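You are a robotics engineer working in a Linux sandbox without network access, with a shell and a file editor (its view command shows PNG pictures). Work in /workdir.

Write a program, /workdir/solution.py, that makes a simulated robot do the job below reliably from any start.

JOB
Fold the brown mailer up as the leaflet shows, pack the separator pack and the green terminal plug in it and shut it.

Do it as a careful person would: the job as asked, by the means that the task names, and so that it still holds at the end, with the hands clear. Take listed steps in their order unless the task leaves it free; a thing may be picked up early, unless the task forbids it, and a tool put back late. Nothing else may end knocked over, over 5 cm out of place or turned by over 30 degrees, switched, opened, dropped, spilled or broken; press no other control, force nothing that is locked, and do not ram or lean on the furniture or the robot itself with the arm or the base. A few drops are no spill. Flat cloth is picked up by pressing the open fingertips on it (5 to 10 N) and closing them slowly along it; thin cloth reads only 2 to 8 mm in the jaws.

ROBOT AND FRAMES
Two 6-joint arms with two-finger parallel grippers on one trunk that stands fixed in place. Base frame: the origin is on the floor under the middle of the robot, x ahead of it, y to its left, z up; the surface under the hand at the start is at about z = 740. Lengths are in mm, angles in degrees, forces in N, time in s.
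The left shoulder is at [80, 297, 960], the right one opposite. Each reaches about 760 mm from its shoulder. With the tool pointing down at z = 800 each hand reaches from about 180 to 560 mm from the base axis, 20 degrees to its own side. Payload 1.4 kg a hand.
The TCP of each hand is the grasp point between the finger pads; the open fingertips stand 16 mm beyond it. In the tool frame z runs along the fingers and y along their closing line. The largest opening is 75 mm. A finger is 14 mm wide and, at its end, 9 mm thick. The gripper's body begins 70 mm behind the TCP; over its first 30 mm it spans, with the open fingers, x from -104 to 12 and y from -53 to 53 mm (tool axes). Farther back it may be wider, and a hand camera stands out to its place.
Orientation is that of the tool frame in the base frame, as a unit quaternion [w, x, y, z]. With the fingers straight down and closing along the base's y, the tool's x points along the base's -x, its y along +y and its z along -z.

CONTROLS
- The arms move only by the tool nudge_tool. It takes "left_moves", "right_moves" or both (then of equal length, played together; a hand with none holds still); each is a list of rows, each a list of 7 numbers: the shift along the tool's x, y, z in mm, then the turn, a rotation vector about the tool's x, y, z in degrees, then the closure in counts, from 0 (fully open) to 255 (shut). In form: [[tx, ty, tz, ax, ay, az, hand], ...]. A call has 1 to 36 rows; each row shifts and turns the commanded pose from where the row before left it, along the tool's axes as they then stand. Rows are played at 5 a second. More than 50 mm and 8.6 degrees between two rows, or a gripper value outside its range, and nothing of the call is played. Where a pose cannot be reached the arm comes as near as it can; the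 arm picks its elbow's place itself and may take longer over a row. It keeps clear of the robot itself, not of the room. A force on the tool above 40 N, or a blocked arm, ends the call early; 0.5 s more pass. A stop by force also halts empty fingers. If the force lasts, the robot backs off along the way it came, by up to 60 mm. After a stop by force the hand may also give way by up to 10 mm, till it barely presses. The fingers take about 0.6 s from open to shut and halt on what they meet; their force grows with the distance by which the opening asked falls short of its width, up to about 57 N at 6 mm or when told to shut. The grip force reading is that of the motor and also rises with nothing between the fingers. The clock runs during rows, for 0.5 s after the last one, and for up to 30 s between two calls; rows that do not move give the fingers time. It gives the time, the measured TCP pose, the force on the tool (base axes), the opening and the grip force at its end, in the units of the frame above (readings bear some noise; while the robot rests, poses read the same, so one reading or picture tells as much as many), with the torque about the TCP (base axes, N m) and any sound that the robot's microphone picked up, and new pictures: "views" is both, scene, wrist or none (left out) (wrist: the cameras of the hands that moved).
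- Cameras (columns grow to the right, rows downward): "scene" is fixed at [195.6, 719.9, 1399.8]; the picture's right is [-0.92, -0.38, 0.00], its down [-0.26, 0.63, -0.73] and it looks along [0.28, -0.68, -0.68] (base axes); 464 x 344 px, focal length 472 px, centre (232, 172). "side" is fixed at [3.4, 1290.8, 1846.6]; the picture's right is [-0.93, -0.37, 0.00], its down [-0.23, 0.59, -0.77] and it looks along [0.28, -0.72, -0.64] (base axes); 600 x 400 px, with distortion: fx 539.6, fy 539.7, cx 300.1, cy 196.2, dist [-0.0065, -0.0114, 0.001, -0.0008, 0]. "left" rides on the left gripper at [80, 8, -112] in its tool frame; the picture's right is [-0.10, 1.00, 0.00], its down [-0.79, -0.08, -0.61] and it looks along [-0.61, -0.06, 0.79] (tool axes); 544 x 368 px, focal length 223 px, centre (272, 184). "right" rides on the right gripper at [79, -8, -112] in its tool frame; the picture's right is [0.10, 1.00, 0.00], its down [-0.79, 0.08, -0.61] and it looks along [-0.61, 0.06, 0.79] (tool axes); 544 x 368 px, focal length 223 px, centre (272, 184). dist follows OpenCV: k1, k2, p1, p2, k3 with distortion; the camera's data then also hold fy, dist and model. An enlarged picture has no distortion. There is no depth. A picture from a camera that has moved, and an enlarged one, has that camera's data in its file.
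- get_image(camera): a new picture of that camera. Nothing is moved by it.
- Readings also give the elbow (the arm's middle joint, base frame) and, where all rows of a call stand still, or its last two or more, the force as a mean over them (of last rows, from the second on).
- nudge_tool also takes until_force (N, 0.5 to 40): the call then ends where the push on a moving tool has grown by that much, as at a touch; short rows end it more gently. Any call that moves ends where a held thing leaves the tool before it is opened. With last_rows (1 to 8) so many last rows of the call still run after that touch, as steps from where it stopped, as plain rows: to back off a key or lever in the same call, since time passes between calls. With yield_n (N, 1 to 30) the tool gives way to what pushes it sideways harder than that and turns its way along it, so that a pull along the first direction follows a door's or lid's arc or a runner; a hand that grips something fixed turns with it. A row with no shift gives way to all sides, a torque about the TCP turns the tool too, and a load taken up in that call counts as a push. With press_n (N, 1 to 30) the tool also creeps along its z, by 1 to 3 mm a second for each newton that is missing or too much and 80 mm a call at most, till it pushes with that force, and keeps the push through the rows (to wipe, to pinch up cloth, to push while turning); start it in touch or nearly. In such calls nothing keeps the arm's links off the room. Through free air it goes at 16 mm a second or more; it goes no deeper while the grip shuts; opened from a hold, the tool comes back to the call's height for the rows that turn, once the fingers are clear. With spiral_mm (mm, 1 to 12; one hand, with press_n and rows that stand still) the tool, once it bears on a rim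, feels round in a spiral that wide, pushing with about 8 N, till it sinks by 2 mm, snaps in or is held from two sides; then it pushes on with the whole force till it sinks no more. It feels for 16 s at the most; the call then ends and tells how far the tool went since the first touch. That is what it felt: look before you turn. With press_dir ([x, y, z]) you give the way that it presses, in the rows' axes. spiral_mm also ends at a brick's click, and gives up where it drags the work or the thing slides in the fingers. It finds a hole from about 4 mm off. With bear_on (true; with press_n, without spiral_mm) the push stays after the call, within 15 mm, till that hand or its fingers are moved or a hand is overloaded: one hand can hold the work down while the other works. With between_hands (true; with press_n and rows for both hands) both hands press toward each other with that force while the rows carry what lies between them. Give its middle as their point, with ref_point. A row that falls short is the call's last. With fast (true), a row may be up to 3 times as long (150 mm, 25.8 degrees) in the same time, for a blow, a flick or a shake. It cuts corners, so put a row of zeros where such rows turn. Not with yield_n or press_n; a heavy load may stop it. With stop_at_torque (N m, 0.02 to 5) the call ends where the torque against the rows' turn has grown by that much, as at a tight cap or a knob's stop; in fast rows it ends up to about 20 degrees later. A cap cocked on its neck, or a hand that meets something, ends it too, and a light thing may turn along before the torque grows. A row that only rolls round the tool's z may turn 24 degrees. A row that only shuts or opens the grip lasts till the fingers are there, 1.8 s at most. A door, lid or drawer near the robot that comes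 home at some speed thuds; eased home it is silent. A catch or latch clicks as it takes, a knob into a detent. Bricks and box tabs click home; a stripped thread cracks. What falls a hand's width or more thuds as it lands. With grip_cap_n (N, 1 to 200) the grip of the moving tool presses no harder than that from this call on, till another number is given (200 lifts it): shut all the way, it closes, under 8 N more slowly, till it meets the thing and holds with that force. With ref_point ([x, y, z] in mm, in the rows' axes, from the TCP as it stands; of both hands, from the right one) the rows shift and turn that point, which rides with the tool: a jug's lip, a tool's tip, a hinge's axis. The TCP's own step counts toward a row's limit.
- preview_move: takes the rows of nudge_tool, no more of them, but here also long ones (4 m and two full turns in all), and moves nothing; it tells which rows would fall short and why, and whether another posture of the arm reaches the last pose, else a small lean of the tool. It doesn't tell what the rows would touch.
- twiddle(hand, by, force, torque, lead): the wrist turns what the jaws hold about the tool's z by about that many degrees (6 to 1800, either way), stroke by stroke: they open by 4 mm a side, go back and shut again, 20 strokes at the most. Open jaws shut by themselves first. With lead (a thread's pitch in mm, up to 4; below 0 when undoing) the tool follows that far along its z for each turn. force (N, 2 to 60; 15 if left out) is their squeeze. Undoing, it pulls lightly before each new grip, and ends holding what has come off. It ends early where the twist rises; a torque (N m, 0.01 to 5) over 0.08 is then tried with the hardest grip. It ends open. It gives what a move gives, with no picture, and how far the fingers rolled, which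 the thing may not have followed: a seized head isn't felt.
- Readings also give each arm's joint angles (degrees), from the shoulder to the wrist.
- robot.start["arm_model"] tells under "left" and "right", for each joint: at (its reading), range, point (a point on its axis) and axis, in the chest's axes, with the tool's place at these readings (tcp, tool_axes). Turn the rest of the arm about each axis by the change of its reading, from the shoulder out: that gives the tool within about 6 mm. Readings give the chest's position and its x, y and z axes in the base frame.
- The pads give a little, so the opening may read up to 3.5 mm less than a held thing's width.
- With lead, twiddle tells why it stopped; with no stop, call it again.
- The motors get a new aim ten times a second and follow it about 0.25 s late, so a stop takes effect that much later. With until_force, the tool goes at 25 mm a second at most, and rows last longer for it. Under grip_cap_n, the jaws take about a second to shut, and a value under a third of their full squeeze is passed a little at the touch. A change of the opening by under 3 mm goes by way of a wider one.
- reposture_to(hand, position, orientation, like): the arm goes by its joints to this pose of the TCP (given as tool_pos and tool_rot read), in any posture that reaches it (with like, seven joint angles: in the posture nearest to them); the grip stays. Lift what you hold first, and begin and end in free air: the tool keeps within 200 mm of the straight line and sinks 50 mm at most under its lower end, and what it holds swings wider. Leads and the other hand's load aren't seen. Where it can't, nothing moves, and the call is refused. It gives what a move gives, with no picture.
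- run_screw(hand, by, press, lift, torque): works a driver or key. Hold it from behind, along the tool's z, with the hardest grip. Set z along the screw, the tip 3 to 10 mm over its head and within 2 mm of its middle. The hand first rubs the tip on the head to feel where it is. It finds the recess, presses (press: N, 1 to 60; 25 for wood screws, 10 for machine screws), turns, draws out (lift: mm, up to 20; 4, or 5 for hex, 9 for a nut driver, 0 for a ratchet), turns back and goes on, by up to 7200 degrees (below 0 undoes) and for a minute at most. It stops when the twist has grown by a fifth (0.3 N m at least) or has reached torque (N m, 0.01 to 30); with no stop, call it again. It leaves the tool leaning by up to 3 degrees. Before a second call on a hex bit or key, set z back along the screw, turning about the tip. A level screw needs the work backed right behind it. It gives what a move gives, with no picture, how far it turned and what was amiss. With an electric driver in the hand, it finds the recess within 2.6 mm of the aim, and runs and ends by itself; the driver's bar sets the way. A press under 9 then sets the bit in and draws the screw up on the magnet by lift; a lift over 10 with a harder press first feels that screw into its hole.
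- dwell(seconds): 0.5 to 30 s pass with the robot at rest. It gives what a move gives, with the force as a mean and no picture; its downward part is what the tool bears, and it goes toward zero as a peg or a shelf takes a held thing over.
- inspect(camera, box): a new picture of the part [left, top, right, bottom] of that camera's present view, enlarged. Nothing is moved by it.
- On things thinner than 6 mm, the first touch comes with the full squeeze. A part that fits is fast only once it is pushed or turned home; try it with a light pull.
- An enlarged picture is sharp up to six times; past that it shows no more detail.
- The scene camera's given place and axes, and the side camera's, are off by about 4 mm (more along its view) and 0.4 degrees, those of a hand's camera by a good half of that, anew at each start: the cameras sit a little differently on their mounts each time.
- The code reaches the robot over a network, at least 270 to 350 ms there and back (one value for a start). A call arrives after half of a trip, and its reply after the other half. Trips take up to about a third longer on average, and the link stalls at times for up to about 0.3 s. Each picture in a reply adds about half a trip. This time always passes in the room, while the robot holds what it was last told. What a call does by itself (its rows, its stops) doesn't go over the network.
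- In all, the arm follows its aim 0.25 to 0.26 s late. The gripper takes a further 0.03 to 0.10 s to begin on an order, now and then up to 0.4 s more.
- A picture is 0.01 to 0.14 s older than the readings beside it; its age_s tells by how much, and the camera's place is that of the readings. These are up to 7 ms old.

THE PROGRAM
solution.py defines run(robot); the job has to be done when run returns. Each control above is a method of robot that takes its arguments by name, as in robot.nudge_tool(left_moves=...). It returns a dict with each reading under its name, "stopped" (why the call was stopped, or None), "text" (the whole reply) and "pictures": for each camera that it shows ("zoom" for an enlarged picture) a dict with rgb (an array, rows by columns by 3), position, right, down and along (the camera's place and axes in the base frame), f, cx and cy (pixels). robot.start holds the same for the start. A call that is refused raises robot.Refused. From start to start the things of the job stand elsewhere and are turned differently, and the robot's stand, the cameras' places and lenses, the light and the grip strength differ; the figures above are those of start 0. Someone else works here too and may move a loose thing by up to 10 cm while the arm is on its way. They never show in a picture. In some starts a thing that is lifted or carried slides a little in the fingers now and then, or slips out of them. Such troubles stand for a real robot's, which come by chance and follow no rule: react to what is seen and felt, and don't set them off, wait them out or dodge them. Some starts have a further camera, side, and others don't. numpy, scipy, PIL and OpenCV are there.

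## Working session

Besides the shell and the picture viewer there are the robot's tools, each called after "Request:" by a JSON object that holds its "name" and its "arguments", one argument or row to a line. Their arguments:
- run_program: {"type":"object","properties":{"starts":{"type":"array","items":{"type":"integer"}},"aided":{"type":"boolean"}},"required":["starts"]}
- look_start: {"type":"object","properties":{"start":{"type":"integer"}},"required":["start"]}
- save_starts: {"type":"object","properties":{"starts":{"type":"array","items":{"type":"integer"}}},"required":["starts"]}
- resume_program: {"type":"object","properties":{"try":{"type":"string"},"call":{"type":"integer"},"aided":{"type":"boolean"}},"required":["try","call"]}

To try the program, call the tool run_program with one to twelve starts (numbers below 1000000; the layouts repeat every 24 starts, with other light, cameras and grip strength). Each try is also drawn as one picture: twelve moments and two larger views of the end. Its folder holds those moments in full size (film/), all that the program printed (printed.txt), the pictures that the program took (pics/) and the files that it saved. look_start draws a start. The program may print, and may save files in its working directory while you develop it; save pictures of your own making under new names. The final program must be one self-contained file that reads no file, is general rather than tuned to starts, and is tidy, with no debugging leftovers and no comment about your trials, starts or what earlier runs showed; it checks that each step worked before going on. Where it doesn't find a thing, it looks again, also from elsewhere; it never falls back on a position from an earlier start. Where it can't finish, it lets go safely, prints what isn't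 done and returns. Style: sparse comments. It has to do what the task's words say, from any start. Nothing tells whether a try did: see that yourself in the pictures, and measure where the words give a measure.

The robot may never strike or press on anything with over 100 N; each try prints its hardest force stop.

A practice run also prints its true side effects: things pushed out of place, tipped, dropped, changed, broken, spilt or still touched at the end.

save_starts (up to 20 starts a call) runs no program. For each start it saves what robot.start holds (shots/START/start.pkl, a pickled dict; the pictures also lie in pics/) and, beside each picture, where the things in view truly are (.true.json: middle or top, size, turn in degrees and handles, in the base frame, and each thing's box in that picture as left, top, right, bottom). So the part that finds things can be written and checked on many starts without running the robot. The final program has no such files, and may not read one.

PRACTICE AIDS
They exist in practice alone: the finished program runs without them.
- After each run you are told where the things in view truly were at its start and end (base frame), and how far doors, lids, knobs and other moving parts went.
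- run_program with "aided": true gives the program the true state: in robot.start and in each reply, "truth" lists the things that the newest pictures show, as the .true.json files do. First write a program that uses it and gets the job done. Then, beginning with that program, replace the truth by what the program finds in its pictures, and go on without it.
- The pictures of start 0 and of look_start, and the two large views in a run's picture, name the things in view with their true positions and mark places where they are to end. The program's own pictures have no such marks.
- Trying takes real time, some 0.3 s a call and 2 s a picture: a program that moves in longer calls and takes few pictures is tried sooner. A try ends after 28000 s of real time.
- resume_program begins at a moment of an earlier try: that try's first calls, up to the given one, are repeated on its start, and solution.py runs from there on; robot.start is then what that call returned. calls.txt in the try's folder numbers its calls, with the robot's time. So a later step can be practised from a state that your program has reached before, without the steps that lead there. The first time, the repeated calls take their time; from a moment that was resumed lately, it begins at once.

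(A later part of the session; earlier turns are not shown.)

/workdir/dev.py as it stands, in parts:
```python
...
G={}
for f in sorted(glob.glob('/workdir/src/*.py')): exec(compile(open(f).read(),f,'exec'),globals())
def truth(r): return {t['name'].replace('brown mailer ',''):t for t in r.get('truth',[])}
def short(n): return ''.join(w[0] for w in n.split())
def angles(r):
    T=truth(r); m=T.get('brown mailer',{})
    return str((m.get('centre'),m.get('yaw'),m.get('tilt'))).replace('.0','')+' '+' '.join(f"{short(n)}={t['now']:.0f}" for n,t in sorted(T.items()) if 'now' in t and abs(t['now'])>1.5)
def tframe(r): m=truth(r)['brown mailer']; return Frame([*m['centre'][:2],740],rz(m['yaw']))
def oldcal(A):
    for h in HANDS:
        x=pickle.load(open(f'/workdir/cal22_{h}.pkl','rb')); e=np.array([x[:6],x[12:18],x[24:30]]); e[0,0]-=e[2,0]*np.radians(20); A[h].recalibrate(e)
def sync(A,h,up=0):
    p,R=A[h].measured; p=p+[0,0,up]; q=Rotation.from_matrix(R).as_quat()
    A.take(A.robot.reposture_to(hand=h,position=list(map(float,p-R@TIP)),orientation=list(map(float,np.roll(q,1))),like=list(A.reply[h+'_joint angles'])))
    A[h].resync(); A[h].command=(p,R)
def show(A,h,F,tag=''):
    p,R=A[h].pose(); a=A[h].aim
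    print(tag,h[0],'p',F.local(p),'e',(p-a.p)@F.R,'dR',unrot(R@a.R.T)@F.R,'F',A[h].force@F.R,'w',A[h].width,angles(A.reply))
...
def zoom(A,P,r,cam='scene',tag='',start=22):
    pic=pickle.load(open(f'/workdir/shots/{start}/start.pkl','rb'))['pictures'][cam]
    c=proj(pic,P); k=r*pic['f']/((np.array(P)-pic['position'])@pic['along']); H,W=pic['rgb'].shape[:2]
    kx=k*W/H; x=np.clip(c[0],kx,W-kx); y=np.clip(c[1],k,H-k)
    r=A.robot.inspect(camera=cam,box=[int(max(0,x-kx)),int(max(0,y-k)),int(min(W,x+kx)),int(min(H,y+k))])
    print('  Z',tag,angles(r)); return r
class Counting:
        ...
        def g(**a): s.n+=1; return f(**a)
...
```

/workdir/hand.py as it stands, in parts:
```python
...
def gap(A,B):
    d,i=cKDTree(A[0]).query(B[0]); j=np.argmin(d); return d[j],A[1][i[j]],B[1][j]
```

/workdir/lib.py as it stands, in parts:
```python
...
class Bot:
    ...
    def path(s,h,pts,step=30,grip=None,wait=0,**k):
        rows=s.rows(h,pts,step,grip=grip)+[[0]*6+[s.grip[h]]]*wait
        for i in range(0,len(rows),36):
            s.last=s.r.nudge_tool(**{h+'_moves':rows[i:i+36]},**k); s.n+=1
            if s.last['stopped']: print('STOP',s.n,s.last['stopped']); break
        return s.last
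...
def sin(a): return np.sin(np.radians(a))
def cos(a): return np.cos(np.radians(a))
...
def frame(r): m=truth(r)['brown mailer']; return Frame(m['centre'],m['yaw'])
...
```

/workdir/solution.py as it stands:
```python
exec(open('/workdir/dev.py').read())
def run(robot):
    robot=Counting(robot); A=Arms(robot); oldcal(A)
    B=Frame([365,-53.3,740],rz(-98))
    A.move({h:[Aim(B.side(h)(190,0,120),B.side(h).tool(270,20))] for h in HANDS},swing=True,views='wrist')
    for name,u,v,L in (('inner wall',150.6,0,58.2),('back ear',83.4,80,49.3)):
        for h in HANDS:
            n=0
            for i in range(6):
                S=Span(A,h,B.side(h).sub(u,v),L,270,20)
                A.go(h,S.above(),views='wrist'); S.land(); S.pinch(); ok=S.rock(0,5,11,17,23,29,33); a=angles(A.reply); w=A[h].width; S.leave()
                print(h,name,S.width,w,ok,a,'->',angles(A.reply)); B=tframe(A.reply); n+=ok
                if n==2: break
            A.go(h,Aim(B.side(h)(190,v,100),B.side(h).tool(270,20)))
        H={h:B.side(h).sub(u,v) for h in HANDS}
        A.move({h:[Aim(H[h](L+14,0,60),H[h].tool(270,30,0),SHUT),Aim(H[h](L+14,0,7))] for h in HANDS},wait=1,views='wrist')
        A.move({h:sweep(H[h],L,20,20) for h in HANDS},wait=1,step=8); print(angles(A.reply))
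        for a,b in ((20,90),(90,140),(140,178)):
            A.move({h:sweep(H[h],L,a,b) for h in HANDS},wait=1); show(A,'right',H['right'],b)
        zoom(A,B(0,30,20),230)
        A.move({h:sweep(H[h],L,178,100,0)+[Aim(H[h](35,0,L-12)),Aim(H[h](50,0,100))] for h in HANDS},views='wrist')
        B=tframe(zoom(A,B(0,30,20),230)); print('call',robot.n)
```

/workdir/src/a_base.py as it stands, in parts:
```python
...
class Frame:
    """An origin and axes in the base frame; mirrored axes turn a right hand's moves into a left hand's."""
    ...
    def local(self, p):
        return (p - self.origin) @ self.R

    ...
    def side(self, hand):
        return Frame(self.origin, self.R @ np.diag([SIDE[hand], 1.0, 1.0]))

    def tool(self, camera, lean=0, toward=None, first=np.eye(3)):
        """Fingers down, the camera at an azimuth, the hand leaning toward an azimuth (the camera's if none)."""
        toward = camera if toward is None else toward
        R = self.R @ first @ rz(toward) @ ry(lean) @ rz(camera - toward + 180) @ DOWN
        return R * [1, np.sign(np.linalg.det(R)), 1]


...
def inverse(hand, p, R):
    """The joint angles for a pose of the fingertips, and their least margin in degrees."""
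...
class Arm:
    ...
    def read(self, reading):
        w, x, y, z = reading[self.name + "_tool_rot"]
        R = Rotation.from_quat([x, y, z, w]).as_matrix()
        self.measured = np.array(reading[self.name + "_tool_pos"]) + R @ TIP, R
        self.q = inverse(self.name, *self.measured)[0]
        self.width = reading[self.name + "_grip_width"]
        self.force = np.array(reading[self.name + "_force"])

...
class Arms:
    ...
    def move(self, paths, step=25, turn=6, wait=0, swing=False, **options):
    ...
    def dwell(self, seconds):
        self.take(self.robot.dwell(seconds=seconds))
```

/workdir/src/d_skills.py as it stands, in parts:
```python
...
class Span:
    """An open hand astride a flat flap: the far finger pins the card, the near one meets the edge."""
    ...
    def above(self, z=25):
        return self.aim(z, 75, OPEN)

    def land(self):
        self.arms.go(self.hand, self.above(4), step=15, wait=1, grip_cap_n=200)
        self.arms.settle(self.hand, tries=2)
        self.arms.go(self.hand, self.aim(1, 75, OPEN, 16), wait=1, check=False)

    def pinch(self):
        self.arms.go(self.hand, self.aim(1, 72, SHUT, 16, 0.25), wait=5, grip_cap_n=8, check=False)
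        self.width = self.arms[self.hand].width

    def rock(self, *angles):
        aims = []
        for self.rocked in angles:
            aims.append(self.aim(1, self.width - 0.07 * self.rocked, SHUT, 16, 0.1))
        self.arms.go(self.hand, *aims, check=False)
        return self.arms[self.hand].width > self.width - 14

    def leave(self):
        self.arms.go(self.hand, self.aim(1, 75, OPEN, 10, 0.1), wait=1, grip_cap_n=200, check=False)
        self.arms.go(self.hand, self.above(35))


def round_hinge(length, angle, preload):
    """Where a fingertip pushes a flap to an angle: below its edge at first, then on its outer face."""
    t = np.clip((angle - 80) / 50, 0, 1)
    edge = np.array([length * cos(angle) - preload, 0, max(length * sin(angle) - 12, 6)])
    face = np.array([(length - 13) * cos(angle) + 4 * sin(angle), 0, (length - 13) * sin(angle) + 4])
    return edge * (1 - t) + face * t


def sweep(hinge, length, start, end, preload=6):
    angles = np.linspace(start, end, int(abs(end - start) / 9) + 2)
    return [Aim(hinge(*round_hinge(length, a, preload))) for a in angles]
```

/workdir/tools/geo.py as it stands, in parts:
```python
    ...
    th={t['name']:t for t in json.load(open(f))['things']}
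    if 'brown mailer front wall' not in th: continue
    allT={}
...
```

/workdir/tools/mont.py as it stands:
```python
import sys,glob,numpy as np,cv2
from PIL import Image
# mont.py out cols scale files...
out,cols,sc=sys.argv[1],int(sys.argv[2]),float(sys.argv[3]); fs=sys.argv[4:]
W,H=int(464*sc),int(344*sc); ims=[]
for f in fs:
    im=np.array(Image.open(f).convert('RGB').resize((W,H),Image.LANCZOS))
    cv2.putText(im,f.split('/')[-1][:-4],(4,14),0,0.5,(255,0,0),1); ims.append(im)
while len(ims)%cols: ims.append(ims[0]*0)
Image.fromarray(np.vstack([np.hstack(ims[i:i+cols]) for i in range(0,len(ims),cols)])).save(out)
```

```bash
cd /workdir && cat > src/b_box.py <<'EOF'

# ---------------------------------------------------------------- the mailer

# In the mailer's frame x runs to its right and y toward the lid.
CARD = 1.5
HALF_WIDTH, HALF_DEPTH, HEIGHT = 85.6, 53.4, 60.0
Panel = namedtuple("Panel", "parent hinge heading outline")


def both_halves(half):
    return half + [(-x, y) for x, y in half[::-1]]


def make_panels():
    ear = [(83.4, 55.3), (129, 55.3), (132.7, 59), (132.7, 96), (108, 109.7), (83.4, 111.3)]
    panels = {
        "base": Panel(None, (0, 0), 0, both_halves([(85.6, -53.4), (85.6, 53.4)])),
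        "front wall": Panel("base", (0, -53.4), 270, both_halves([(4, -102.7), (9, -106.7), (11, -113), (83.4, -113), (83.4, -53.4)])),
        "back wall": Panel("base", (0, 53.4), 90, both_halves([(83.4, 53.4), (83.4, 113.5)])),
        "lid": Panel("back wall", (0, 113.5), 90, both_halves([(77.8, 113.5), (77.8, 218)])),
        "tuck flap": Panel("lid", (0, 218), 90, both_halves([(73.5, 218), (73.5, 249), (71.5, 258.5), (66.5, 266), (59, 270.5), (51, 272)])),
    }
    for hand, s in SIDE.items():
        for name, parent, x, outline in (
                ("front ear", "front wall", 83.4, [(x, -y) for x, y in ear[::-1]]),
                ("back ear", "back wall", 83.4, ear),
                ("outer wall", "base", 85.6, [(85.6, -54), (145.9, -54), (145.9, 54), (85.6, 54)]),
                ("wall top", hand + " outer wall", 145.9, [(145.9, -51.3), (150.6, -51.3), (150.6, 51.3), (145.9, 51.3)]),
                ("inner wall", hand + " wall top", 150.6, [(150.6, -51.3), (208.8, -48.8), (208.8, 48.8), (150.6, 51.3)]),
                ("lid wing", "lid", 77.8, [(77.8, 115), (84, 115), (95, 120), (103, 126), (112, 135), (121, 146), (129.4, 159),
                                           (129.4, 194.5), (77.8, 212.5)])):
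            panels[f"{hand} {name}"] = Panel(parent, (s * x, 0), 90 - 90 * s, [(s * x, y) for x, y in outline[::s]])
    return panels


PANELS = make_panels()


def unfold(frame, angles):
    """For each panel, the frame that takes its flat outline to where it stands."""
    frames = {None: frame.sub(0, 0, z=CARD / 2)}
    for name, panel in PANELS.items():
        parent, pivot = frames[panel.parent], np.array([*panel.hinge, 0])
        Q = rot(np.array([sin(panel.heading), -cos(panel.heading), 0]) * angles.get(name, 0))
        frames[name] = Frame(parent(*(pivot - Q @ pivot)), parent.R @ Q)
    return frames
EOF
cat > tools/clear.py <<'EOF'
import sys; sys.path.insert(0,'/workdir')
import hand as HM
exec(open('/workdir/dev.py').read())
from scipy.spatial import cKDTree
def panel_dist(X,F,outline):
    L=F.local(X); P=np.array(outline,float); a=P; b=np.roll(P,-1,0); d=b-a
    t=np.clip(((L[:,None,:2]-a)*d).sum(2)/(d*d).sum(1),0,1); e=np.linalg.norm(L[:,None,:2]-a-t[...,None]*d,axis=2).min(1)
    y=L[:,1:2]; ins=(((a[:,1]>y)!=(b[:,1]>y))&(L[:,:1]<a[:,0]+(y-a[:,1])*d[:,0]/np.where(d[:,1]==0,1e-9,d[:,1]))).sum(1)%2==1
    return np.hypot(np.where(ins,0,e),L[:,2])
def cloud(h,aim):
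    w=round(75*(1-(aim.grip if aim.grip is not None else 255)/255)/3)*3
    return HM.cloud(h,aim.p-aim.R@TIP,aim.R,w)
def clear(aims,B,ang,tag='',lim=14):
    Fs=unfold(B,ang); C={h:cloud(h,a) for h,a in aims.items()}; out=[]
    for h,a in aims.items():
        q,m=inverse(h,a.p,a.R); X,L=C[h]; s=f'{h[0]} m{m:.0f} q{q.round().astype(int).tolist()}'
        low=X[:,2]<872
        if low.any() and X[low,0].min()<190: s+=f' BAR{X[low,0].min():.0f}'
        nt=~np.char.startswith(L,'f0'); i=np.argmin(X[nt,2])
        if X[nt,2][i]<752: s+=f' table:{X[nt,2][i]-740:.0f}{L[nt][i]}'
        for n,p in PANELS.items():
            d=panel_dist(X,Fs[n],p.outline); i=np.argmin(d)
            if d[i]<lim: s+=f' {short(n)}:{d[i]:.0f}{L[i]}'
        out.append(s)
    if len(C)==2: g=HM.gap(C['left'],C['right']); out.append(f'gap {g[0]:.0f} {g[1]} {g[2]}')
    print(tag,' | '.join(out))
def draw(aims,B,ang,sc=1.3):
    Fs=unfold(B,ang); ims=[]
    for ax in ((0,1),(0,2),(1,2)):
        im=np.full((440,520,3),255,np.uint8); c=np.array([260,260 if ax[1]==1 else 420])
        f=lambda X:(B.local(np.array(X))[:,ax]*[sc,-sc]+c).round().astype(np.int32)
        for h,a in aims.items():
            for p in f(cloud(h,a)[0]): cv2.circle(im,tuple(map(int,p)),0,(90,90,200) if h=='left' else (90,170,90))
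        for n,p in PANELS.items(): cv2.polylines(im,[f([Fs[n](x,y,0) for x,y in p.outline])],True,(160,80,0),1,cv2.LINE_AA)
        ims.append(im)
    return np.hstack(ims)
def save(*ims):
    cv2.imwrite('/workdir/view/a.png',np.vstack(ims)[...,::-1])
def both(**k): return {f'{h} {n.replace("_"," ")}':v for n,v in k.items() for h in HANDS}
EOF
cat > /tmp/t.py <<'EOF'
exec(open('/workdir/tools/clear.py').read())
B=Frame([345,0,740],rz(-90))
for h in ('right',):
  S=B.side(h); O=B.side(OTHER[h])
  hold=Aim(O(30,30,0),O.tool(0,20),OPEN)
  H=S.sub(150.6,0)
  for a in (10,90,140,175): clear({h:Aim(H(*round_hinge(58,a,6)),H.tool(270,30,0),SHUT),OTHER[h]:hold},B,{h+' inner wall':a},a)
  H=S.sub(83.4,80)
  for a in (10,90,140,175): clear({h:Aim(H(*round_hinge(49,a,6)),H.tool(270,30,0),SHUT),OTHER[h]:hold},B,{h+' back ear':a},a)
ang={**both(front_ear=90,back_ear=90,inner_wall=95),'front wall':85,'back wall':88,'right outer wall':90}
S=B.side('right'); O=B.side('left')
aims={'right':Aim(S(66,-5,35),S.tool(270,30),gap(45)),'left':Aim(O(83,15,35),O.tool(270,30,first=ry(15)),SHUT)}
clear(aims,B,ang); save(draw(aims,B,ang))
EOF
python3 /tmp/t.py
```

```text
10 r m55 q[1, 35, 120, 24, 60, 1] riw:0f0+ | l m64 q[38, 41, 103, 24, 74, -50] b:0f0- bw:0f0+ | gap 161 body body
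90 r m56 q[11, 28, 119, 26, 61, 12] riw:0f0+ | l m64 q[38, 41, 103, 24, 74, -50] b:0f0- bw:0f0+ | gap 110 body body
140 r m56 q[15, 31, 119, 21, 61, 18] riw:3f0+ | l m64 q[38, 41, 103, 24, 74, -50] b:0f0- bw:0f0+ | gap 79 body body
175 r m56 q[17, 36, 119, 15, 61, 20] row:5f0- riw:2f0- | l m64 q[38, 41, 103, 24, 74, -50] b:0f0- bw:0f0+ | gap 65 body body
10 r m58 q[11, 48, 96, 30, 61, 13] rbe:0f0- | l m64 q[38, 41, 103, 24, 74, -50] b:0f0- bw:0f0+ | gap 85 body body
90 r m55 q[18, 45, 92, 33, 62, 20] rbe:0f0+ | l m64 q[38, 41, 103, 24, 74, -50] b:0f0- bw:0f0+ | gap 43 body body
140 r m57 q[20, 47, 91, 31, 62, 23] rbe:3f0+ | l m64 q[38, 41, 103, 24, 74, -50] b:0f0- bw:0f0+ | gap 20 body body
175 r m60 q[21, 50, 91, 27, 62, 24] bw:4f0- rbe:2f0- | l m64 q[38, 41, 103, 24, 74, -50] b:0f0- bw:0f0+ | gap 10 body body
 r m48 q[46, 23, 127, 9, 111, 42] BAR180 rfe:5f0- rbe:7f0- row:3f1- rwt:3f1- riw:0f1+ | l m38 q[35, 19, 137, -9, 96, 37] l:1body tf:0body lfe:6f0- lbe:0f0+ llw:2f2+ | gap 63 body body
```

View /workdir/view/a.png

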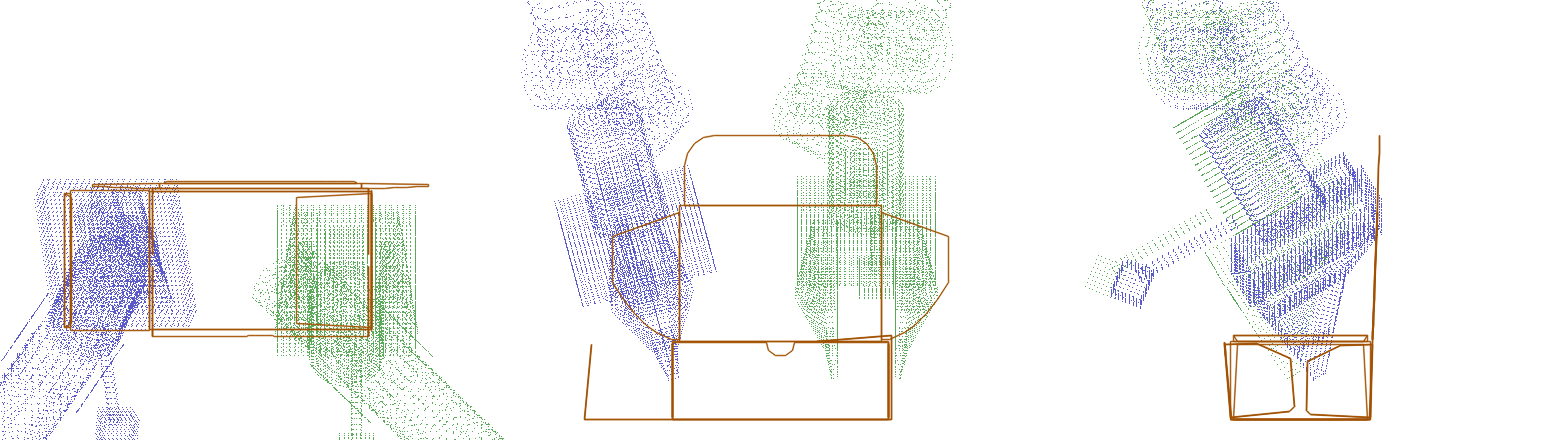

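```bash
cd /workdir && cat > solution.py <<'EOF'
exec(open('/workdir/dev.py').read())
def hold(A,h,B,u=35,v=20):
    O=B.side(h); R=O.tool(0,20)
    A.go(h,Aim(O(u,v,60),R,OPEN),swing=True); A.go(h,Aim(O(u,v,6)),Aim(O(u,v,3),force=-15*UP),wait=1)
def unhold(A,h,B):
    O=B.side(h); A.go(h,Aim(A[h].aim.p+[0,0,40],force=np.zeros(3)),Aim(O(170,0,120),O.tool(300,20)))
def run(robot):
    robot=Counting(robot); A=Arms(robot); oldcal(A)
    B=Frame([365,-53.3,740],rz(-98))
    A.move({h:[Aim(B.side(h)(190,0,120),B.side(h).tool(270,20))] for h in HANDS},swing=True,views='wrist')
    for h in ('right','left'):
        flaps=(('inner wall',150.6,0,58.2),('back ear',83.4,80,49.3))
        for name,u,v,L in flaps:
            n=0
            for i in range(6):
                S=Span(A,h,B.side(h).sub(u,v),L,270,20)
                A.go(h,S.above(),views='wrist'); S.land(); S.pinch(); ok=S.rock(0,5,11,17,23,29,33); a=angles(A.reply); w=A[h].width; S.leave()
                print(h,name,S.width,w,ok,a,'->',angles(A.reply)); B=tframe(A.reply); n+=ok
                if n==2: break
            A.go(h,Aim(B.side(h)(190,v,100),B.side(h).tool(270,20)))
        hold(A,OTHER[h],B,45,10)
        for name,u,v,L in flaps:
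            H=B.side(h).sub(u,v+(8 if v else -15))
            A.go(h,Aim(H(L+14,0,60),H.tool(270,30,0),SHUT),Aim(H(L+14,0,7)),wait=1,views='wrist')
            A.go(h,*sweep(H,L,20,20),wait=1,step=8); print(angles(A.reply))
            A.go(h,*sweep(H,L,20,90),wait=1); show(A,h,H,90)
            if h=='left' and v==0:
                for t in (0,30,60,120):
                    for k in range(t//30): A.dwell(30)
                    print('held',t,angles(A.reply))
                    A.go(h,Aim(H(14,0,L-12)),*[Aim(H((L+14)*cos(a),0,max((L+14)*sin(a)-20,8))) for a in (70,50,30)],wait=2,views='wrist'); print(' rest',angles(A.reply))
                    A.go(h,*sweep(H,L,30,90),wait=1,views='wrist')
            for a,b in ((90,140),(140,178)):
                A.go(h,*sweep(H,L,a,b),wait=1); show(A,h,H,b)
            zoom(A,B(0,30,20),230)
            A.go(h,*sweep(H,L,178,100,0),Aim(H(35,0,L-12)),Aim(H(50,0,100)),views='wrist')
            print('rest',angles(A.reply),'call',robot.n)
        unhold(A,OTHER[h],B); A.go(h,Aim(B.side(h)(190,0,120),B.side(h).tool(270,20),OPEN))
        B=tframe(zoom(A,B(0,30,20),230)); print('call',robot.n)
EOF
```

```text
(no output)
```

Request:
{"name": "run_program", "arguments": {
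  "starts": [22],
  "aided": true
}}

```text
start 22: the program ran to its end; ended at 658 s after 331 calls; force stops 0; side effects: none; picture: runs/038_start22/film.png
truly, at the start (base frame, mm): brown mailer middle [365.0, -53.0, 741.0], turned -98.0 degrees; separator pack middle [488.0, 231.0, 749.0], turned 111.0 degrees; brown mailer inside top [369.0, -54.0, 742.0], turned -98.0 degrees; green terminal plug middle [605.0, -225.0, 749.0], turned -74.0 degrees; brown mailer left front ear middle [298.0, 64.0, 741.0], turned to -0.0 degrees (shut 90.0, open 0.0); brown mailer left wall top middle [385.0, 94.0, 741.0], turned to 0.0 degrees (shut 90.0, open 0.0); brown mailer left outer wall middle [381.0, 62.0, 741.0], turned to -0.0 degrees (shut 90.0, open 0.0); brown mailer left inner wall middle [389.0, 125.0, 741.0], turned to 0.0 degrees (shut 90.0, open 0.0); brown mailer front wall middle [283.0, -42.0, 741.0], turned to 0.0 degrees (shut 90.0, open 0.0); brown mailer left back ear middle [461.0, 42.0, 741.0], turned to 0.0 degrees (shut 90.0, open 0.0); brown mailer back wall middle [448.0, -64.0, 741.0], turned to -0.0 degrees (shut 90.0, open 0.0); brown mailer left lid wing middle [544.0, 23.0, 741.0], turned to 0.0 degrees (shut 90.0, open 0.0); brown mailer right front ear middle [269.0, -148.0, 741.0], turned to -0.0 degrees (shut 90.0, open 0.0); brown mailer right outer wall middle [349.0, -168.0, 741.0], turned to -0.0 degrees (shut 90.0, open 0.0); brown mailer lid middle [529.0, -76.0, 741.0], turned to -0.0 degrees (shut 90.0, open 0.0); brown mailer right inner wall middle [340.0, -231.0, 741.0], turned to 0.0 degrees (shut 90.0, open 0.0)
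truly, at the end (base frame, mm): brown mailer middle [362.0, -39.0, 741.0], turned -97.0 degrees; separator pack middle [488.0, 231.0, 749.0], turned 111.0 degrees; brown mailer inside top [366.0, -39.0, 742.0], turned -97.0 degrees; green terminal plug middle [605.0, -225.0, 749.0], turned -74.0 degrees; brown mailer right inner wall middle [344.0, -189.0, 771.0], turned to 84.1 degrees (shut 90.0, open 0.0); brown mailer left inner wall middle [383.0, 140.0, 741.0], turned to -0.3 degrees (shut 90.0, open 0.0); brown mailer right wall top middle [344.0, -186.0, 741.0], turned to 3.9 degrees (shut 90.0, open 0.0); brown mailer left wall top middle [379.0, 109.0, 741.0], turned to 0.6 degrees (shut 90.0, open 0.0); brown mailer right outer wall middle [348.0, -154.0, 741.0], turned to 0.0 degrees (shut 90.0, open 0.0); brown mailer left outer wall middle [376.0, 76.0, 741.0], turned to 0.1 degrees (shut 90.0, open 0.0); brown mailer right back ear middle [430.0, -155.0, 741.0], turned to 0.1 degrees (shut 90.0, open 0.0); brown mailer right front ear middle [268.0, -135.0, 741.0], turned to 0.0 degrees (shut 90.0, open 0.0); brown mailer left front ear middle [293.0, 77.0, 741.0], turned to 0.0 degrees (shut 90.0, open 0.0); brown mailer left back ear middle [453.0, 35.0, 764.0], turned to 89.4 degrees (shut 90.0, open 0.0); brown mailer right lid wing middle [516.0, -158.0, 741.0], turned to 0.1 degrees (shut 90.0, open 0.0); brown mailer back wall middle [445.0, -49.0, 741.0], turned to -0.0 degrees (shut 90.0, open 0.0)
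truly, parts that move: brown mailer left front ear turns from 90 (shut) to 0 (open) degrees: -0 at the start, -0 to 0.1 on the way, 0 at the end; brown mailer left wall top turns from 90 (shut) to 0 (open) degrees: 0 at the start, 0 to 1.1 on the way, 0.6 at the end; brown mailer left outer wall turns from 90 (shut) to 0 (open) degrees: -0 at the start, -0.1 to 0.1 on the way, 0.1 at the end; brown mailer left inner wall turns from 90 (shut) to 0 (open) degrees: 0 at the start, -1 to 0 on the way, -0.3 at the end; brown mailer front wall turns from 90 (shut) to 0 (open) degrees: 0 at the start, 0 to 0.1 on the way, -0 at the end; brown mailer left back ear turns from 90 (shut) to 0 (open) degrees: 0 at the start, 0 to 163.3 on the way, 89.4 at the end; brown mailer back wall turns from 90 (shut) to 0 (open) degrees: -0 at the start, -0 to 0.1 on the way, -0 at the end; brown mailer left lid wing turns from 90 (shut) to 0 (open) degrees: 0 at the start, 0 to 0.2 on the way, 0.2 at the end
8 37.1 False ([357, -64, 741], -96, 0) riw=85 rwt=4 -> ([357, -65, 741], -96, 0) riw=85 rwt=4
left inner wall 68.0 50.2 False ([357, -62, 741], -97, 0) riw=85 rwt=4 -> ([357, -62, 741], -97, 0) riw=85 rwt=4
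left back ear 68.1 44.8 False ([357, -59, 741], -97, 0) riw=85 rwt=4 -> ([357, -58, 741], -97, 0) riw=85 rwt=4
left back ear 68.1 24.6 False ([358, -53, 741], -97, 0) riw=85 rwt=4 -> ([358, -53, 741], -97, 0) riw=85 rwt=4
left back ear 68.0 40.9 False ([358, -50, 741], -97, 0) riw=84 rwt=4 -> ([358, -50, 741], -96, 0) riw=84 rwt=4
left back ear 66.0 12.4 False ([359, -43, 741], -97, 0) riw=84 rwt=4 -> ([359, -42, 741], -97, 0) riw=84 rwt=4
left back ear 70.2 52.2 False ([360, -40, 741], -97, 0) lbe=4 riw=84 rwt=4 -> ([360, -39, 741], -97, 0) lbe=4 riw=84 rwt=4
left back ear 70.2 60.1 True ([360, -37, 741], -97, 0) lbe=51 riw=84 rwt=4 -> ([360, -37, 741], -97, 0) lbe=21 riw=84 rwt=4
([360, -37, 741], -97, 0) lbe=21 riw=84 rwt=4
90 l p [-3.7 -1.6 44.8] e [ 0.3 -1.6 -2. ] dR [ 0.6 -0.2 -0.1] F [ 1.2  0.2 -2.9] w 0.0 ([360, -37, 741], -97, 0) lbe=21 riw=84 rwt=4
held 0 ([360, -37, 741], -97, 0) lbe=21 riw=84 rwt=4
 rest ([360, -37, 741], -97, 0) lbe=21 riw=84 rwt=4
held 30 ([360, -37, 741], -96, 0) lbe=21 riw=84 rwt=4
 rest ([360, -37, 741], -96, 0) lbe=21 riw=84 rwt=4
held 60 ([361, -37, 741], -96, 0) lbe=21 riw=84 rwt=4
 rest ([361, -37, 741], -96, 0) lbe=21 riw=84 rwt=4
held 120 ([361, -38, 741], -96, 0) lbe=21 riw=84 rwt=4
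 rest ([361, -38, 741], -96, 0) lbe=21 riw=84 rwt=4
140 l p [-31.8   0.4  34. ] e [0.3 0.4 0.9] dR [ 0. -0.  0.] F [ 1.6 -2.4  2.5] w 0.0 ([361, -38, 741], -96, 0) lbe=21 riw=84 rwt=4
178 l p [-44.8   3.8   8. ] e [0.2 3.8 2.4] dR [-0.6 -0.1  0.1] F [ 0.3 -0.4  1.3] w 0.0 ([361, -38, 741], -96, 0) lbe=21 riw=84 rwt=4
  Z  ([361, -38, 741], -96, 0) lbe=21 riw=84 rwt=4
rest ([361, -38, 741], -96, 0) riw=84 rwt=4 call 313
([362, -38, 741], -96, 0) lbe=17 riw=84 rwt=4
90 l p [ 0.   2.3 42.6] e [4.  2.3 4.7] dR [-0.7  1.2  0. ] F [ 2.3 -6.9  1.4] w 0.0 ([362, -38, 741], -97, 0) lbe=94 riw=84 rwt=4
140 l p [-26.2   2.5  32.3] e [-1.   2.5  4.9] dR [-0.3  0.2  0.1] F [ 2.7 -7.1  2.1] w 0.0 ([362, -38, 741], -97, 0) lbe=128 riw=84 rwt=4
178 l p [-36.4   2.1   8.9] e [-0.2  2.1  3.6] dR [-0.   0.2  0.2] F [ 3.3 -5.8  1.6] w 0.0 ([362, -38, 741], -97, 0) lbe=163 riw=84 rwt=4
  Z  ([362, -38, 741], -97, 0) lbe=163 riw=84 rwt=4
rest ([362, -38, 741], -97, 0) lbe=89 riw=84 rwt=4 call 326
  Z  ([362, -39, 741], -97, 0) lbe=89 riw=84 rwt=4
call 331
```

```bash
cd /workdir && cut -c1-200 runs/038_start22/printed.txt | head -32; ls runs/038_start22/pics | tr '\n' ' '
```

```text
right inner wall 63.5 59.3 True ([362, -55, 741], -97, 0) riw=28 rwt=11 -> ([362, -53, 741], -97, 0) riw=8
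right inner wall 65.2 58.0 True ([360, -56, 741], -96, 0) riw=41 rwt=7 -> ([361, -53, 741], -96, 0) riw=15
right back ear 65.1 39.4 False ([360, -57, 741], -96, 0) riw=15 -> ([360, -57, 741], -96, 0) riw=15
right back ear 65.4 43.6 False ([359, -62, 741], -96, 0) riw=15 -> ([360, -61, 741], -96, 0) riw=15
right back ear 67.5 32.4 False ([359, -67, 741], -96, 0) riw=15 -> ([359, -67, 741], -96, 0) riw=15
right back ear 65.5 35.6 False ([359, -72, 741], -96, 0) riw=15 -> ([359, -72, 741], -96, 0) riw=15
right back ear 66.6 50.6 False ([358, -76, 741], -96, 0) riw=15 -> ([358, -76, 741], -96, 0) riw=15
right back ear 65.6 43.6 False ([357, -80, 741], -95, 0) riw=15 -> ([358, -80, 741], -95, 0) riw=15
([358, -79, 741], -96, 0) riw=22 rwt=2
90 r p [-1.9  1.7 47.9] e [2.1 1.7 1.1] dR [ 0.4 -0.2 -0.1] F [ 2.   3.9 -1.4] w 0.0 ([358, -79, 741], -96, 0) riw=81 row=5 rwt=13
140 r p [-30.    2.5  32.9] e [ 2.1  2.5 -0.1] dR [ 0.5 -0.   0. ] F [2.7 0.7 2.5] w 0.0 ([358, -79, 741], -96, 0) riw=120 row=6 rwt=12
178 r p [-42.6   4.    7.4] e [2.4 4.  1.8] dR [ 0.8  0.3 -0.2] F [2.1 0.6 3.7] w 0.0 ([358, -79, 741], -96, 0) riw=156 rwt=17
  Z  ([358, -79, 741], -96, 0) riw=156 rwt=17
rest ([358, -79, 741], -96, 0) riw=86 rwt=4 call 118
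([358, -79, 741], -96, 0) riw=86 rwt=4
90 r p [-3.3 -0.5 38.3] e [ 0.7 -0.5  0.4] dR [-0.4  0.8 -0. ] F [ 1.6  0.5 -2. ] w 0.0 ([358, -79, 741], -96, 0) riw=86 rwt=4
140 r p [-25.5   1.8  32.9] e [-0.3  1.8  5.5] dR [ 0.6  1.  -0.1] F [ 1.2 -4.8  2.3] w 0.0 ([358, -79, 741], -96, 0) riw=86
178 r p [-37.9   0.5  10.3] e [-1.8  0.5  5.1] dR [0.3 0.9 0. ] F [ 2.8 -4.   0.9] w 0.0 ([358, -79, 741], -96, 0) riw=86
  Z  ([358, -79, 741], -96, 0) riw=86
rest ([358, -79, 741], -96, 0) riw=86 rwt=4 call 131
  Z  ([358, -79, 741], -96, 0) riw=86 rwt=4
call 136
left inner wall 67.8 39.0 False ([358, -75, 741], -96, 0) riw=85 rwt=4 -> ([358, -75, 741], -96, 0) riw=85 rwt=4
left inner wall 67.6 51.0 False ([357, -72, 741], -96, 0) riw=85 rwt=4 -> ([357, -72, 741], -96, 0) riw=85 rwt=4
left inner wall 65.7 49.2 False ([357, -69, 741], -96, 0) riw=85 rwt=4 -> ([357, -70, 741], -96, 0) riw=85 rwt=4
left inner wall 67.1 54.2 True ([357, -68, 741], -96, 0) riw=85 rwt=4 -> ([357, -68, 741], -96, 0) riw=85 rwt=4
left inner wall 67.8 37.1 False ([357, -64, 741], -96, 0) riw=85 rwt=4 -> ([357, -65, 741], -96, 0) riw=85 rwt=4
left inner wall 68.0 50.2 False ([357, -62, 741], -97, 0) riw=85 rwt=4 -> ([357, -62, 741], -97, 0) riw=85 rwt=4
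left back ear 68.1 44.8 False ([357, -59, 741], -97, 0) riw=85 rwt=4 -> ([357, -58, 741], -97, 0) riw=85 rwt=4
left back ear 68.1 24.6 False ([358, -53, 741], -97, 0) riw=85 rwt=4 -> ([358, -53, 741], -97, 0) riw=85 rwt=4
left back ear 68.0 40.9 False ([358, -50, 741], -97, 0) riw=84 rwt=4 -> ([358, -50, 741], -96, 0) riw=84 rwt=4
left back ear 66.0 12.4 False ([359, -43, 741], -97, 0) riw=84 rwt=4 -> ([359, -42, 741], -97, 0) riw=84 rwt=4
000_left.json 000_left.png 000_right.json 000_right.png 000_scene.json 000_scene.png 000_side.json 000_side.png 002_left.json 002_left.png 002_right.json 002_right.png 004_right.json 004_right.png 019_right.json 019_right.png 035_right.json 035_right.png 050_right.json 050_right.png 064_right.json 064_right.png 079_right.json 079_right.png 094_right.json 094_right.png 108_right.json 108_right.png 130_right.json 130_right.png 140_zoom.json 140_zoom.png 142_right.json 142_right.png 145_right.json 145_right.png 155_zoom.json 155_zoom.png 157_right.json 157_right.png 163_zoom.json 163_zoom.png 165_left.json 165_left.png 179_left.json 179_left.png 191_left.json 191_left.png 204_left.json 204_left.png 216_left.json 216_left.png 228_left.json 228_left.png 243_left.json 243_left.png 256_left.json 256_left.png 268_left.json 268_left.png 279_left.json 279_left.png 291_left.json 291_left.png 302_left.json 302_left.png 319_left.json 319_left.png 326_left.json 326_left.png 328_left.json 328_left.png 332_left.json 332_left.png 334_left.json 334_left.png 340_left.json 340_left.png 342_left.json 342_left.png 352_left.json 352_left.png 354_left.json 354_left.png 359_zoom.json 359_zoom.png 361_left.json 361_left.png 363_left.json 363_left.png 372_zoom.json 372_zoom.png 374_left.json 374_left.png 380_zoom.json 380_zoom.png 
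```

```bash
cd /workdir
cat runs/035_start22/solution.py | tail -32; sed -n 130,140p runs/038_start22/calls.txt | cut -c1-150
```

```text
import sys,time,pickle; sys.path.insert(0,'/workdir')
from lib import *
def run(robot):
    c=Ctl(robot,{h:pickle.load(open(f'/workdir/cal22_{h}.pkl','rb')) for h in SIGN}); c.start=22; h='right'
    c.sync('left',5); c.sync(h,30); r=c.pic('scene'); B=frame(r); a0=truth(r)['front wall']['now']
    if a0<8: return
    HR=Ry(5)@Rz(-90)@Ry(25)@Rz(180)@DOWN; HL=B.hand(180,20,180); F=Flap(B,60,-53.4,-90,59.6)
    def arc(a):
        t=np.clip((a-80)/50,0,1)
        p=np.array([59.6*cos(a)-6,0,max(59.6*sin(a)-12,9)])*(1-t)+t*np.array([47*cos(a)+4*sin(a),0,47*sin(a)+4])
        return (F(*p),)
    c.move(right=[(F(60,0,70),HR,255),(F(69,0,50),),(F(69,0,9),)],wait=1)
    c.move(left=[(B(-50,68,70),HL,0),(B(-50,68,8),)])
    c.ff['left']=0; c.go('left',(B(-50,68,2),None,None,(0,0,-15)),wait=1); c.show('left','hold',B)
    def to(a,b): c.go(h,*[arc(k) for k in np.linspace(a,b,int(abs(a-b)/9)+2)],wait=2)
    def fw(): return truth(c.last)['front wall']['now']
    B=frame(c.last); print(angles(c.last)); F=Flap(B,60,-53.4,-90,59.6); c.go(h,arc(a0),step=8,wait=1); c.show(h,'',F); to(a0,90); print('90',fw())
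    if fw()<50: return
    for a in (140,160,175,185):
        to(90,a); x=fw(); c.show(h,'',F); to(a,70); print(a,x,fw())
    c.zoom(B(0,0,30),160)
    def back(a): return (F(45*cos(a)-9*sin(a),0,45*sin(a)+2),)
    c.go(h,(F(40,0,80),),(F(-30,0,80),),back(120))
    for a in (75,60,45,25,5):
        c.go(h,*[back(k) for k in np.linspace(120,a,10)],wait=2); x=fw(); c.go(h,*[back(k) for k in np.linspace(a,120,10)],wait=2); print('back',a,x,fw())
    c.go(h,(F(-30,0,80),),(F(60,0,80),),(F(69,0,50),),(F(69,0,9),)); a0=fw(); c.go(h,arc(a0),wait=1); to(a0,95)
    for t in (1,5,15,30,60,90):
        for k in range(max(1,t//30)): c.last=robot.dwell(seconds=min(t,30))
        x=fw(); to(95,30); print('creep',t,x,fw()); to(30,95)
130 173.4 s preview_move
131 177.2 s nudge_tool
132 177.7 s preview_move
133 181.6 s nudge_tool
134 181.9 s preview_move
135 183.9 s nudge_tool
136 184.2 s inspect
137 184.7 s preview_move
138 186.5 s nudge_tool
139 186.9 s preview_move
140 188.3 s nudge_tool
```

```bash
cd /workdir && cat >> dev.py <<'EOF'
def heights(r): return ' '.join(f"{short(n)}:{t['handles'][0][2]-741:.0f}" for n,t in sorted(truth(r).items()) if 'handles' in t)
def begin(robot,ups=(0,0)):
    robot=Counting(robot); A=Arms(robot); oldcal(A)
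    for h,u in zip(HANDS,ups): sync(A,h,u)
    return robot,A
def see(A,cam='scene'):
    r=A.robot.get_image(camera=cam); return r
EOF
cat > solution.py <<'EOF'
exec(open('/workdir/dev.py').read())
def run(robot):
    robot,A=begin(robot); B=tframe(see(A))
    A.move({h:[Aim(B.side(h)(170,0,130),B.side(h).tool(270,10),gap(40))] for h in HANDS},swing=True)
    def handle(B,z=0,pitch=0,grip=None,f=0): return Aim(B(150,0,34+z),B.tool(270,0,first=rx(-pitch)),grip,-f*UP)
    A.go('right',handle(B,45),handle(B),wait=1); A.go('right',handle(B,grip=SHUT),wait=4,grip_cap_n=30); print('w',A['right'].width)
    C=Frame([340,0,740],rz(-90))
    A.go('right',handle(B,20),handle(C,20),handle(C,0,f=5),wait=1,step=15); r=see(A); print(angles(r),heights(r)); B=tframe(r); 
    for z,p in ((30,0),(30,8),(50,8)):
        A.go('right',handle(C,z,p),wait=2); r=see(A); print(z,p,angles(r),heights(r))
    H=B.sub(-40,-53.4,270); R=B.side('left').tool(0,25); L=59.6
    A.go('left',Aim(H(L+20,0,70),R,SHUT),Aim(H(L+20,0,9)),wait=1,swing=False)
    A.go('left',Aim(H(L-8,0,12)),wait=2,step=8); r=see(A); print('touch',angles(r),heights(r))
    A.move({'right':[handle(C,0,f=10)],'left':[Aim(H(*round_hinge(L,35,6)))]},step=8,wait=2); r=see(A); print('down',angles(r),heights(r))
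    A.go('left',*sweep(H,L,35,90),wait=1); r=see(A); print('90',angles(r),heights(r),'call',robot.n)
    if truth(r)['front wall']['now']<50: return
    for t in (0,30,60,120):
        for k in range(t//30): A.dwell(30)
        print('held',t,angles(A.reply))
        A.go('left',Aim(H(14,0,L-12)),*[Aim(H((L+14)*cos(a),0,max((L+14)*sin(a)-20,8))) for a in (70,50,30)],wait=2); print(' rest',angles(A.reply))
        A.go('left',*sweep(H,L,30,90),wait=1)
    A.go('left',*sweep(H,L,90,145),wait=1); print('145',angles(see(A)))
    A.go('left',*sweep(H,L,145,90,0),Aim(H(35,0,L-12)),Aim(H(50,0,100)),wait=2); print('rest',angles(see(A)),'call',robot.n)
EOF
```

```text
(no output)
```

Request:
{"name": "resume_program", "arguments": {
  "try": "038_start22",
  "call": 136,
  "aided": true
}}

```text
start 22: the program ran to its end; ended at 215 s after 32 calls; force stops 0; side effects: none; picture: runs/039_start22/film.png
truly, at the start (base frame, mm): brown mailer middle [365.0, -53.0, 741.0], turned -98.0 degrees; separator pack middle [488.0, 231.0, 749.0], turned 111.0 degrees; brown mailer inside top [369.0, -54.0, 742.0], turned -98.0 degrees; green terminal plug middle [605.0, -225.0, 749.0], turned -74.0 degrees; brown mailer left front ear middle [298.0, 64.0, 741.0], turned to -0.0 degrees (shut 90.0, open 0.0); brown mailer left wall top middle [385.0, 94.0, 741.0], turned to 0.0 degrees (shut 90.0, open 0.0); brown mailer left outer wall middle [381.0, 62.0, 741.0], turned to -0.0 degrees (shut 90.0, open 0.0); brown mailer left inner wall middle [389.0, 125.0, 741.0], turned to 0.0 degrees (shut 90.0, open 0.0); brown mailer front wall middle [283.0, -42.0, 741.0], turned to 0.0 degrees (shut 90.0, open 0.0); brown mailer left back ear middle [461.0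, 42.0, 741.0], turned to 0.0 degrees (shut 90.0, open 0.0); brown mailer back wall middle [448.0, -64.0, 741.0], turned to -0.0 degrees (shut 90.0, open 0.0); brown mailer left lid wing middle [544.0, 23.0, 741.0], turned to 0.0 degrees (shut 90.0, open 0.0); brown mailer right front ear middle [269.0, -148.0, 741.0], turned to -0.0 degrees (shut 90.0, open 0.0); brown mailer right outer wall middle [349.0, -168.0, 741.0], turned to -0.0 degrees (shut 90.0, open 0.0); brown mailer lid middle [529.0, -76.0, 741.0], turned to -0.0 degrees (shut 90.0, open 0.0); brown mailer right inner wall middle [340.0, -231.0, 741.0], turned to 0.0 degrees (shut 90.0, open 0.0)
truly, at the end (base frame, mm): brown mailer middle [362.0, -75.0, 741.0], turned -97.0 degrees; separator pack middle [488.0, 231.0, 749.0], turned 111.0 degrees; brown mailer inside top [366.0, -76.0, 742.0], turned -97.0 degrees; green terminal plug middle [605.0, -225.0, 749.0], turned -74.0 degrees; brown mailer right outer wall middle [348.0, -190.0, 741.0], turned to 0.1 degrees (shut 90.0, open 0.0); brown mailer right wall top middle [344.0, -222.0, 741.0], turned to -1.5 degrees (shut 90.0, open 0.0); brown mailer front wall middle [280.0, -65.0, 741.0], turned to 0.1 degrees (shut 90.0, open 0.0); brown mailer right front ear middle [268.0, -171.0, 741.0], turned to 0.0 degrees (shut 90.0, open 0.0); brown mailer left front ear middle [294.0, 41.0, 741.0], turned to 0.0 degrees (shut 90.0, open 0.0); brown mailer right back ear middle [430.0, -192.0, 741.0], turned to 0.3 degrees (shut 90.0, open 0.0); brown mailer right inner wall middle [340.0, -254.0, 745.0], turned to 8.3 degrees (shut 90.0, open 0.0); brown mailer left outer wall middle [377.0, 40.0, 741.0], turned to 0.0 degrees (shut 90.0,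 open 0.0); brown mailer left wall top middle [381.0, 72.0, 741.0], turned to -0.0 degrees (shut 90.0, open 0.0); brown mailer back wall middle [445.0, -86.0, 741.0], turned to 0.0 degrees (shut 90.0, open 0.0); brown mailer left inner wall middle [385.0, 103.0, 741.0], turned to -0.0 degrees (shut 90.0, open 0.0); brown mailer left back ear middle [457.0, 21.0, 741.0], turned to 0.1 degrees (shut 90.0, open 0.0)
truly, parts that move: brown mailer left front ear turns from 90 (shut) to 0 (open) degrees: -0 at the start, -0 to -0 on the way, 0 at the end; brown mailer left wall top turns from 90 (shut) to 0 (open) degrees: 0 at the start, 0 to 0 on the way, -0 at the end; brown mailer left outer wall turns from 90 (shut) to 0 (open) degrees: -0 at the start, -0 to 0.2 on the way, 0 at the end; brown mailer left inner wall turns from 90 (shut) to 0 (open) degrees: 0 at the start, 0 to 0 on the way, -0 at the end; brown mailer front wall turns from 90 (shut) to 0 (open) degrees: 0 at the start, 0 to 0.1 on the way, 0.1 at the end; brown mailer left back ear turns from 90 (shut) to 0 (open) degrees: 0 at the start, 0 to 0.1 on the way, 0.1 at the end; brown mailer back wall turns from 90 (shut) to 0 (open) degrees: -0 at the start, -0 to 0.1 on the way, 0 at the end; brown mailer left lid wing turns from 90 (shut) to 0 (open) degrees: 0 at the start, 0 to 0 on the way, 0 at the end
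w 0.1
([362, -75, 741], -97, 0) riw=8 lbe:0 lfe:0 liw:0 rbe:0 rfe:0 riw:6
30 0 ([362, -75, 741], -97, 0) riw=8 lbe:0 lfe:0 liw:0 rbe:0 rfe:0 riw:6
30 8 ([362, -75, 741], -97, 0) riw=8 lbe:0 lfe:0 liw:0 rbe:0 rfe:0 riw:6
50 8 ([362, -75, 741], -97, 0) riw=8 lbe:0 lfe:0 liw:0 rbe:0 rfe:0 riw:6
touch ([362, -75, 741], -97, 0) riw=8 lbe:0 lfe:0 liw:0 rbe:0 rfe:0 riw:6
down ([362, -75, 741], -97, 0) riw=8 lfe:0 liw:0 rbe:0 rfe:0 riw:6 rlw:0
90 ([362, -75, 741], -97, 0) riw=8 lbe:0 lfe:0 liw:0 rbe:0 rfe:0 riw:6 call 32
```

```bash
cd /workdir/runs/038_start22/pics && python3 /workdir/tools/mont.py /workdir/view/a.png 3 1.15 380_zoom.png 142_right.png 157_right.png 374_left.png 002_left.png 165_left.png; cd /workdir; cp view/a.png view/b.png; python3 tools/mont.py view/a.png 6 0.56 $(for i in $(seq 0 23); do echo shots/$i/pics/000_scene.png; done)
```

```text
(no output)
```

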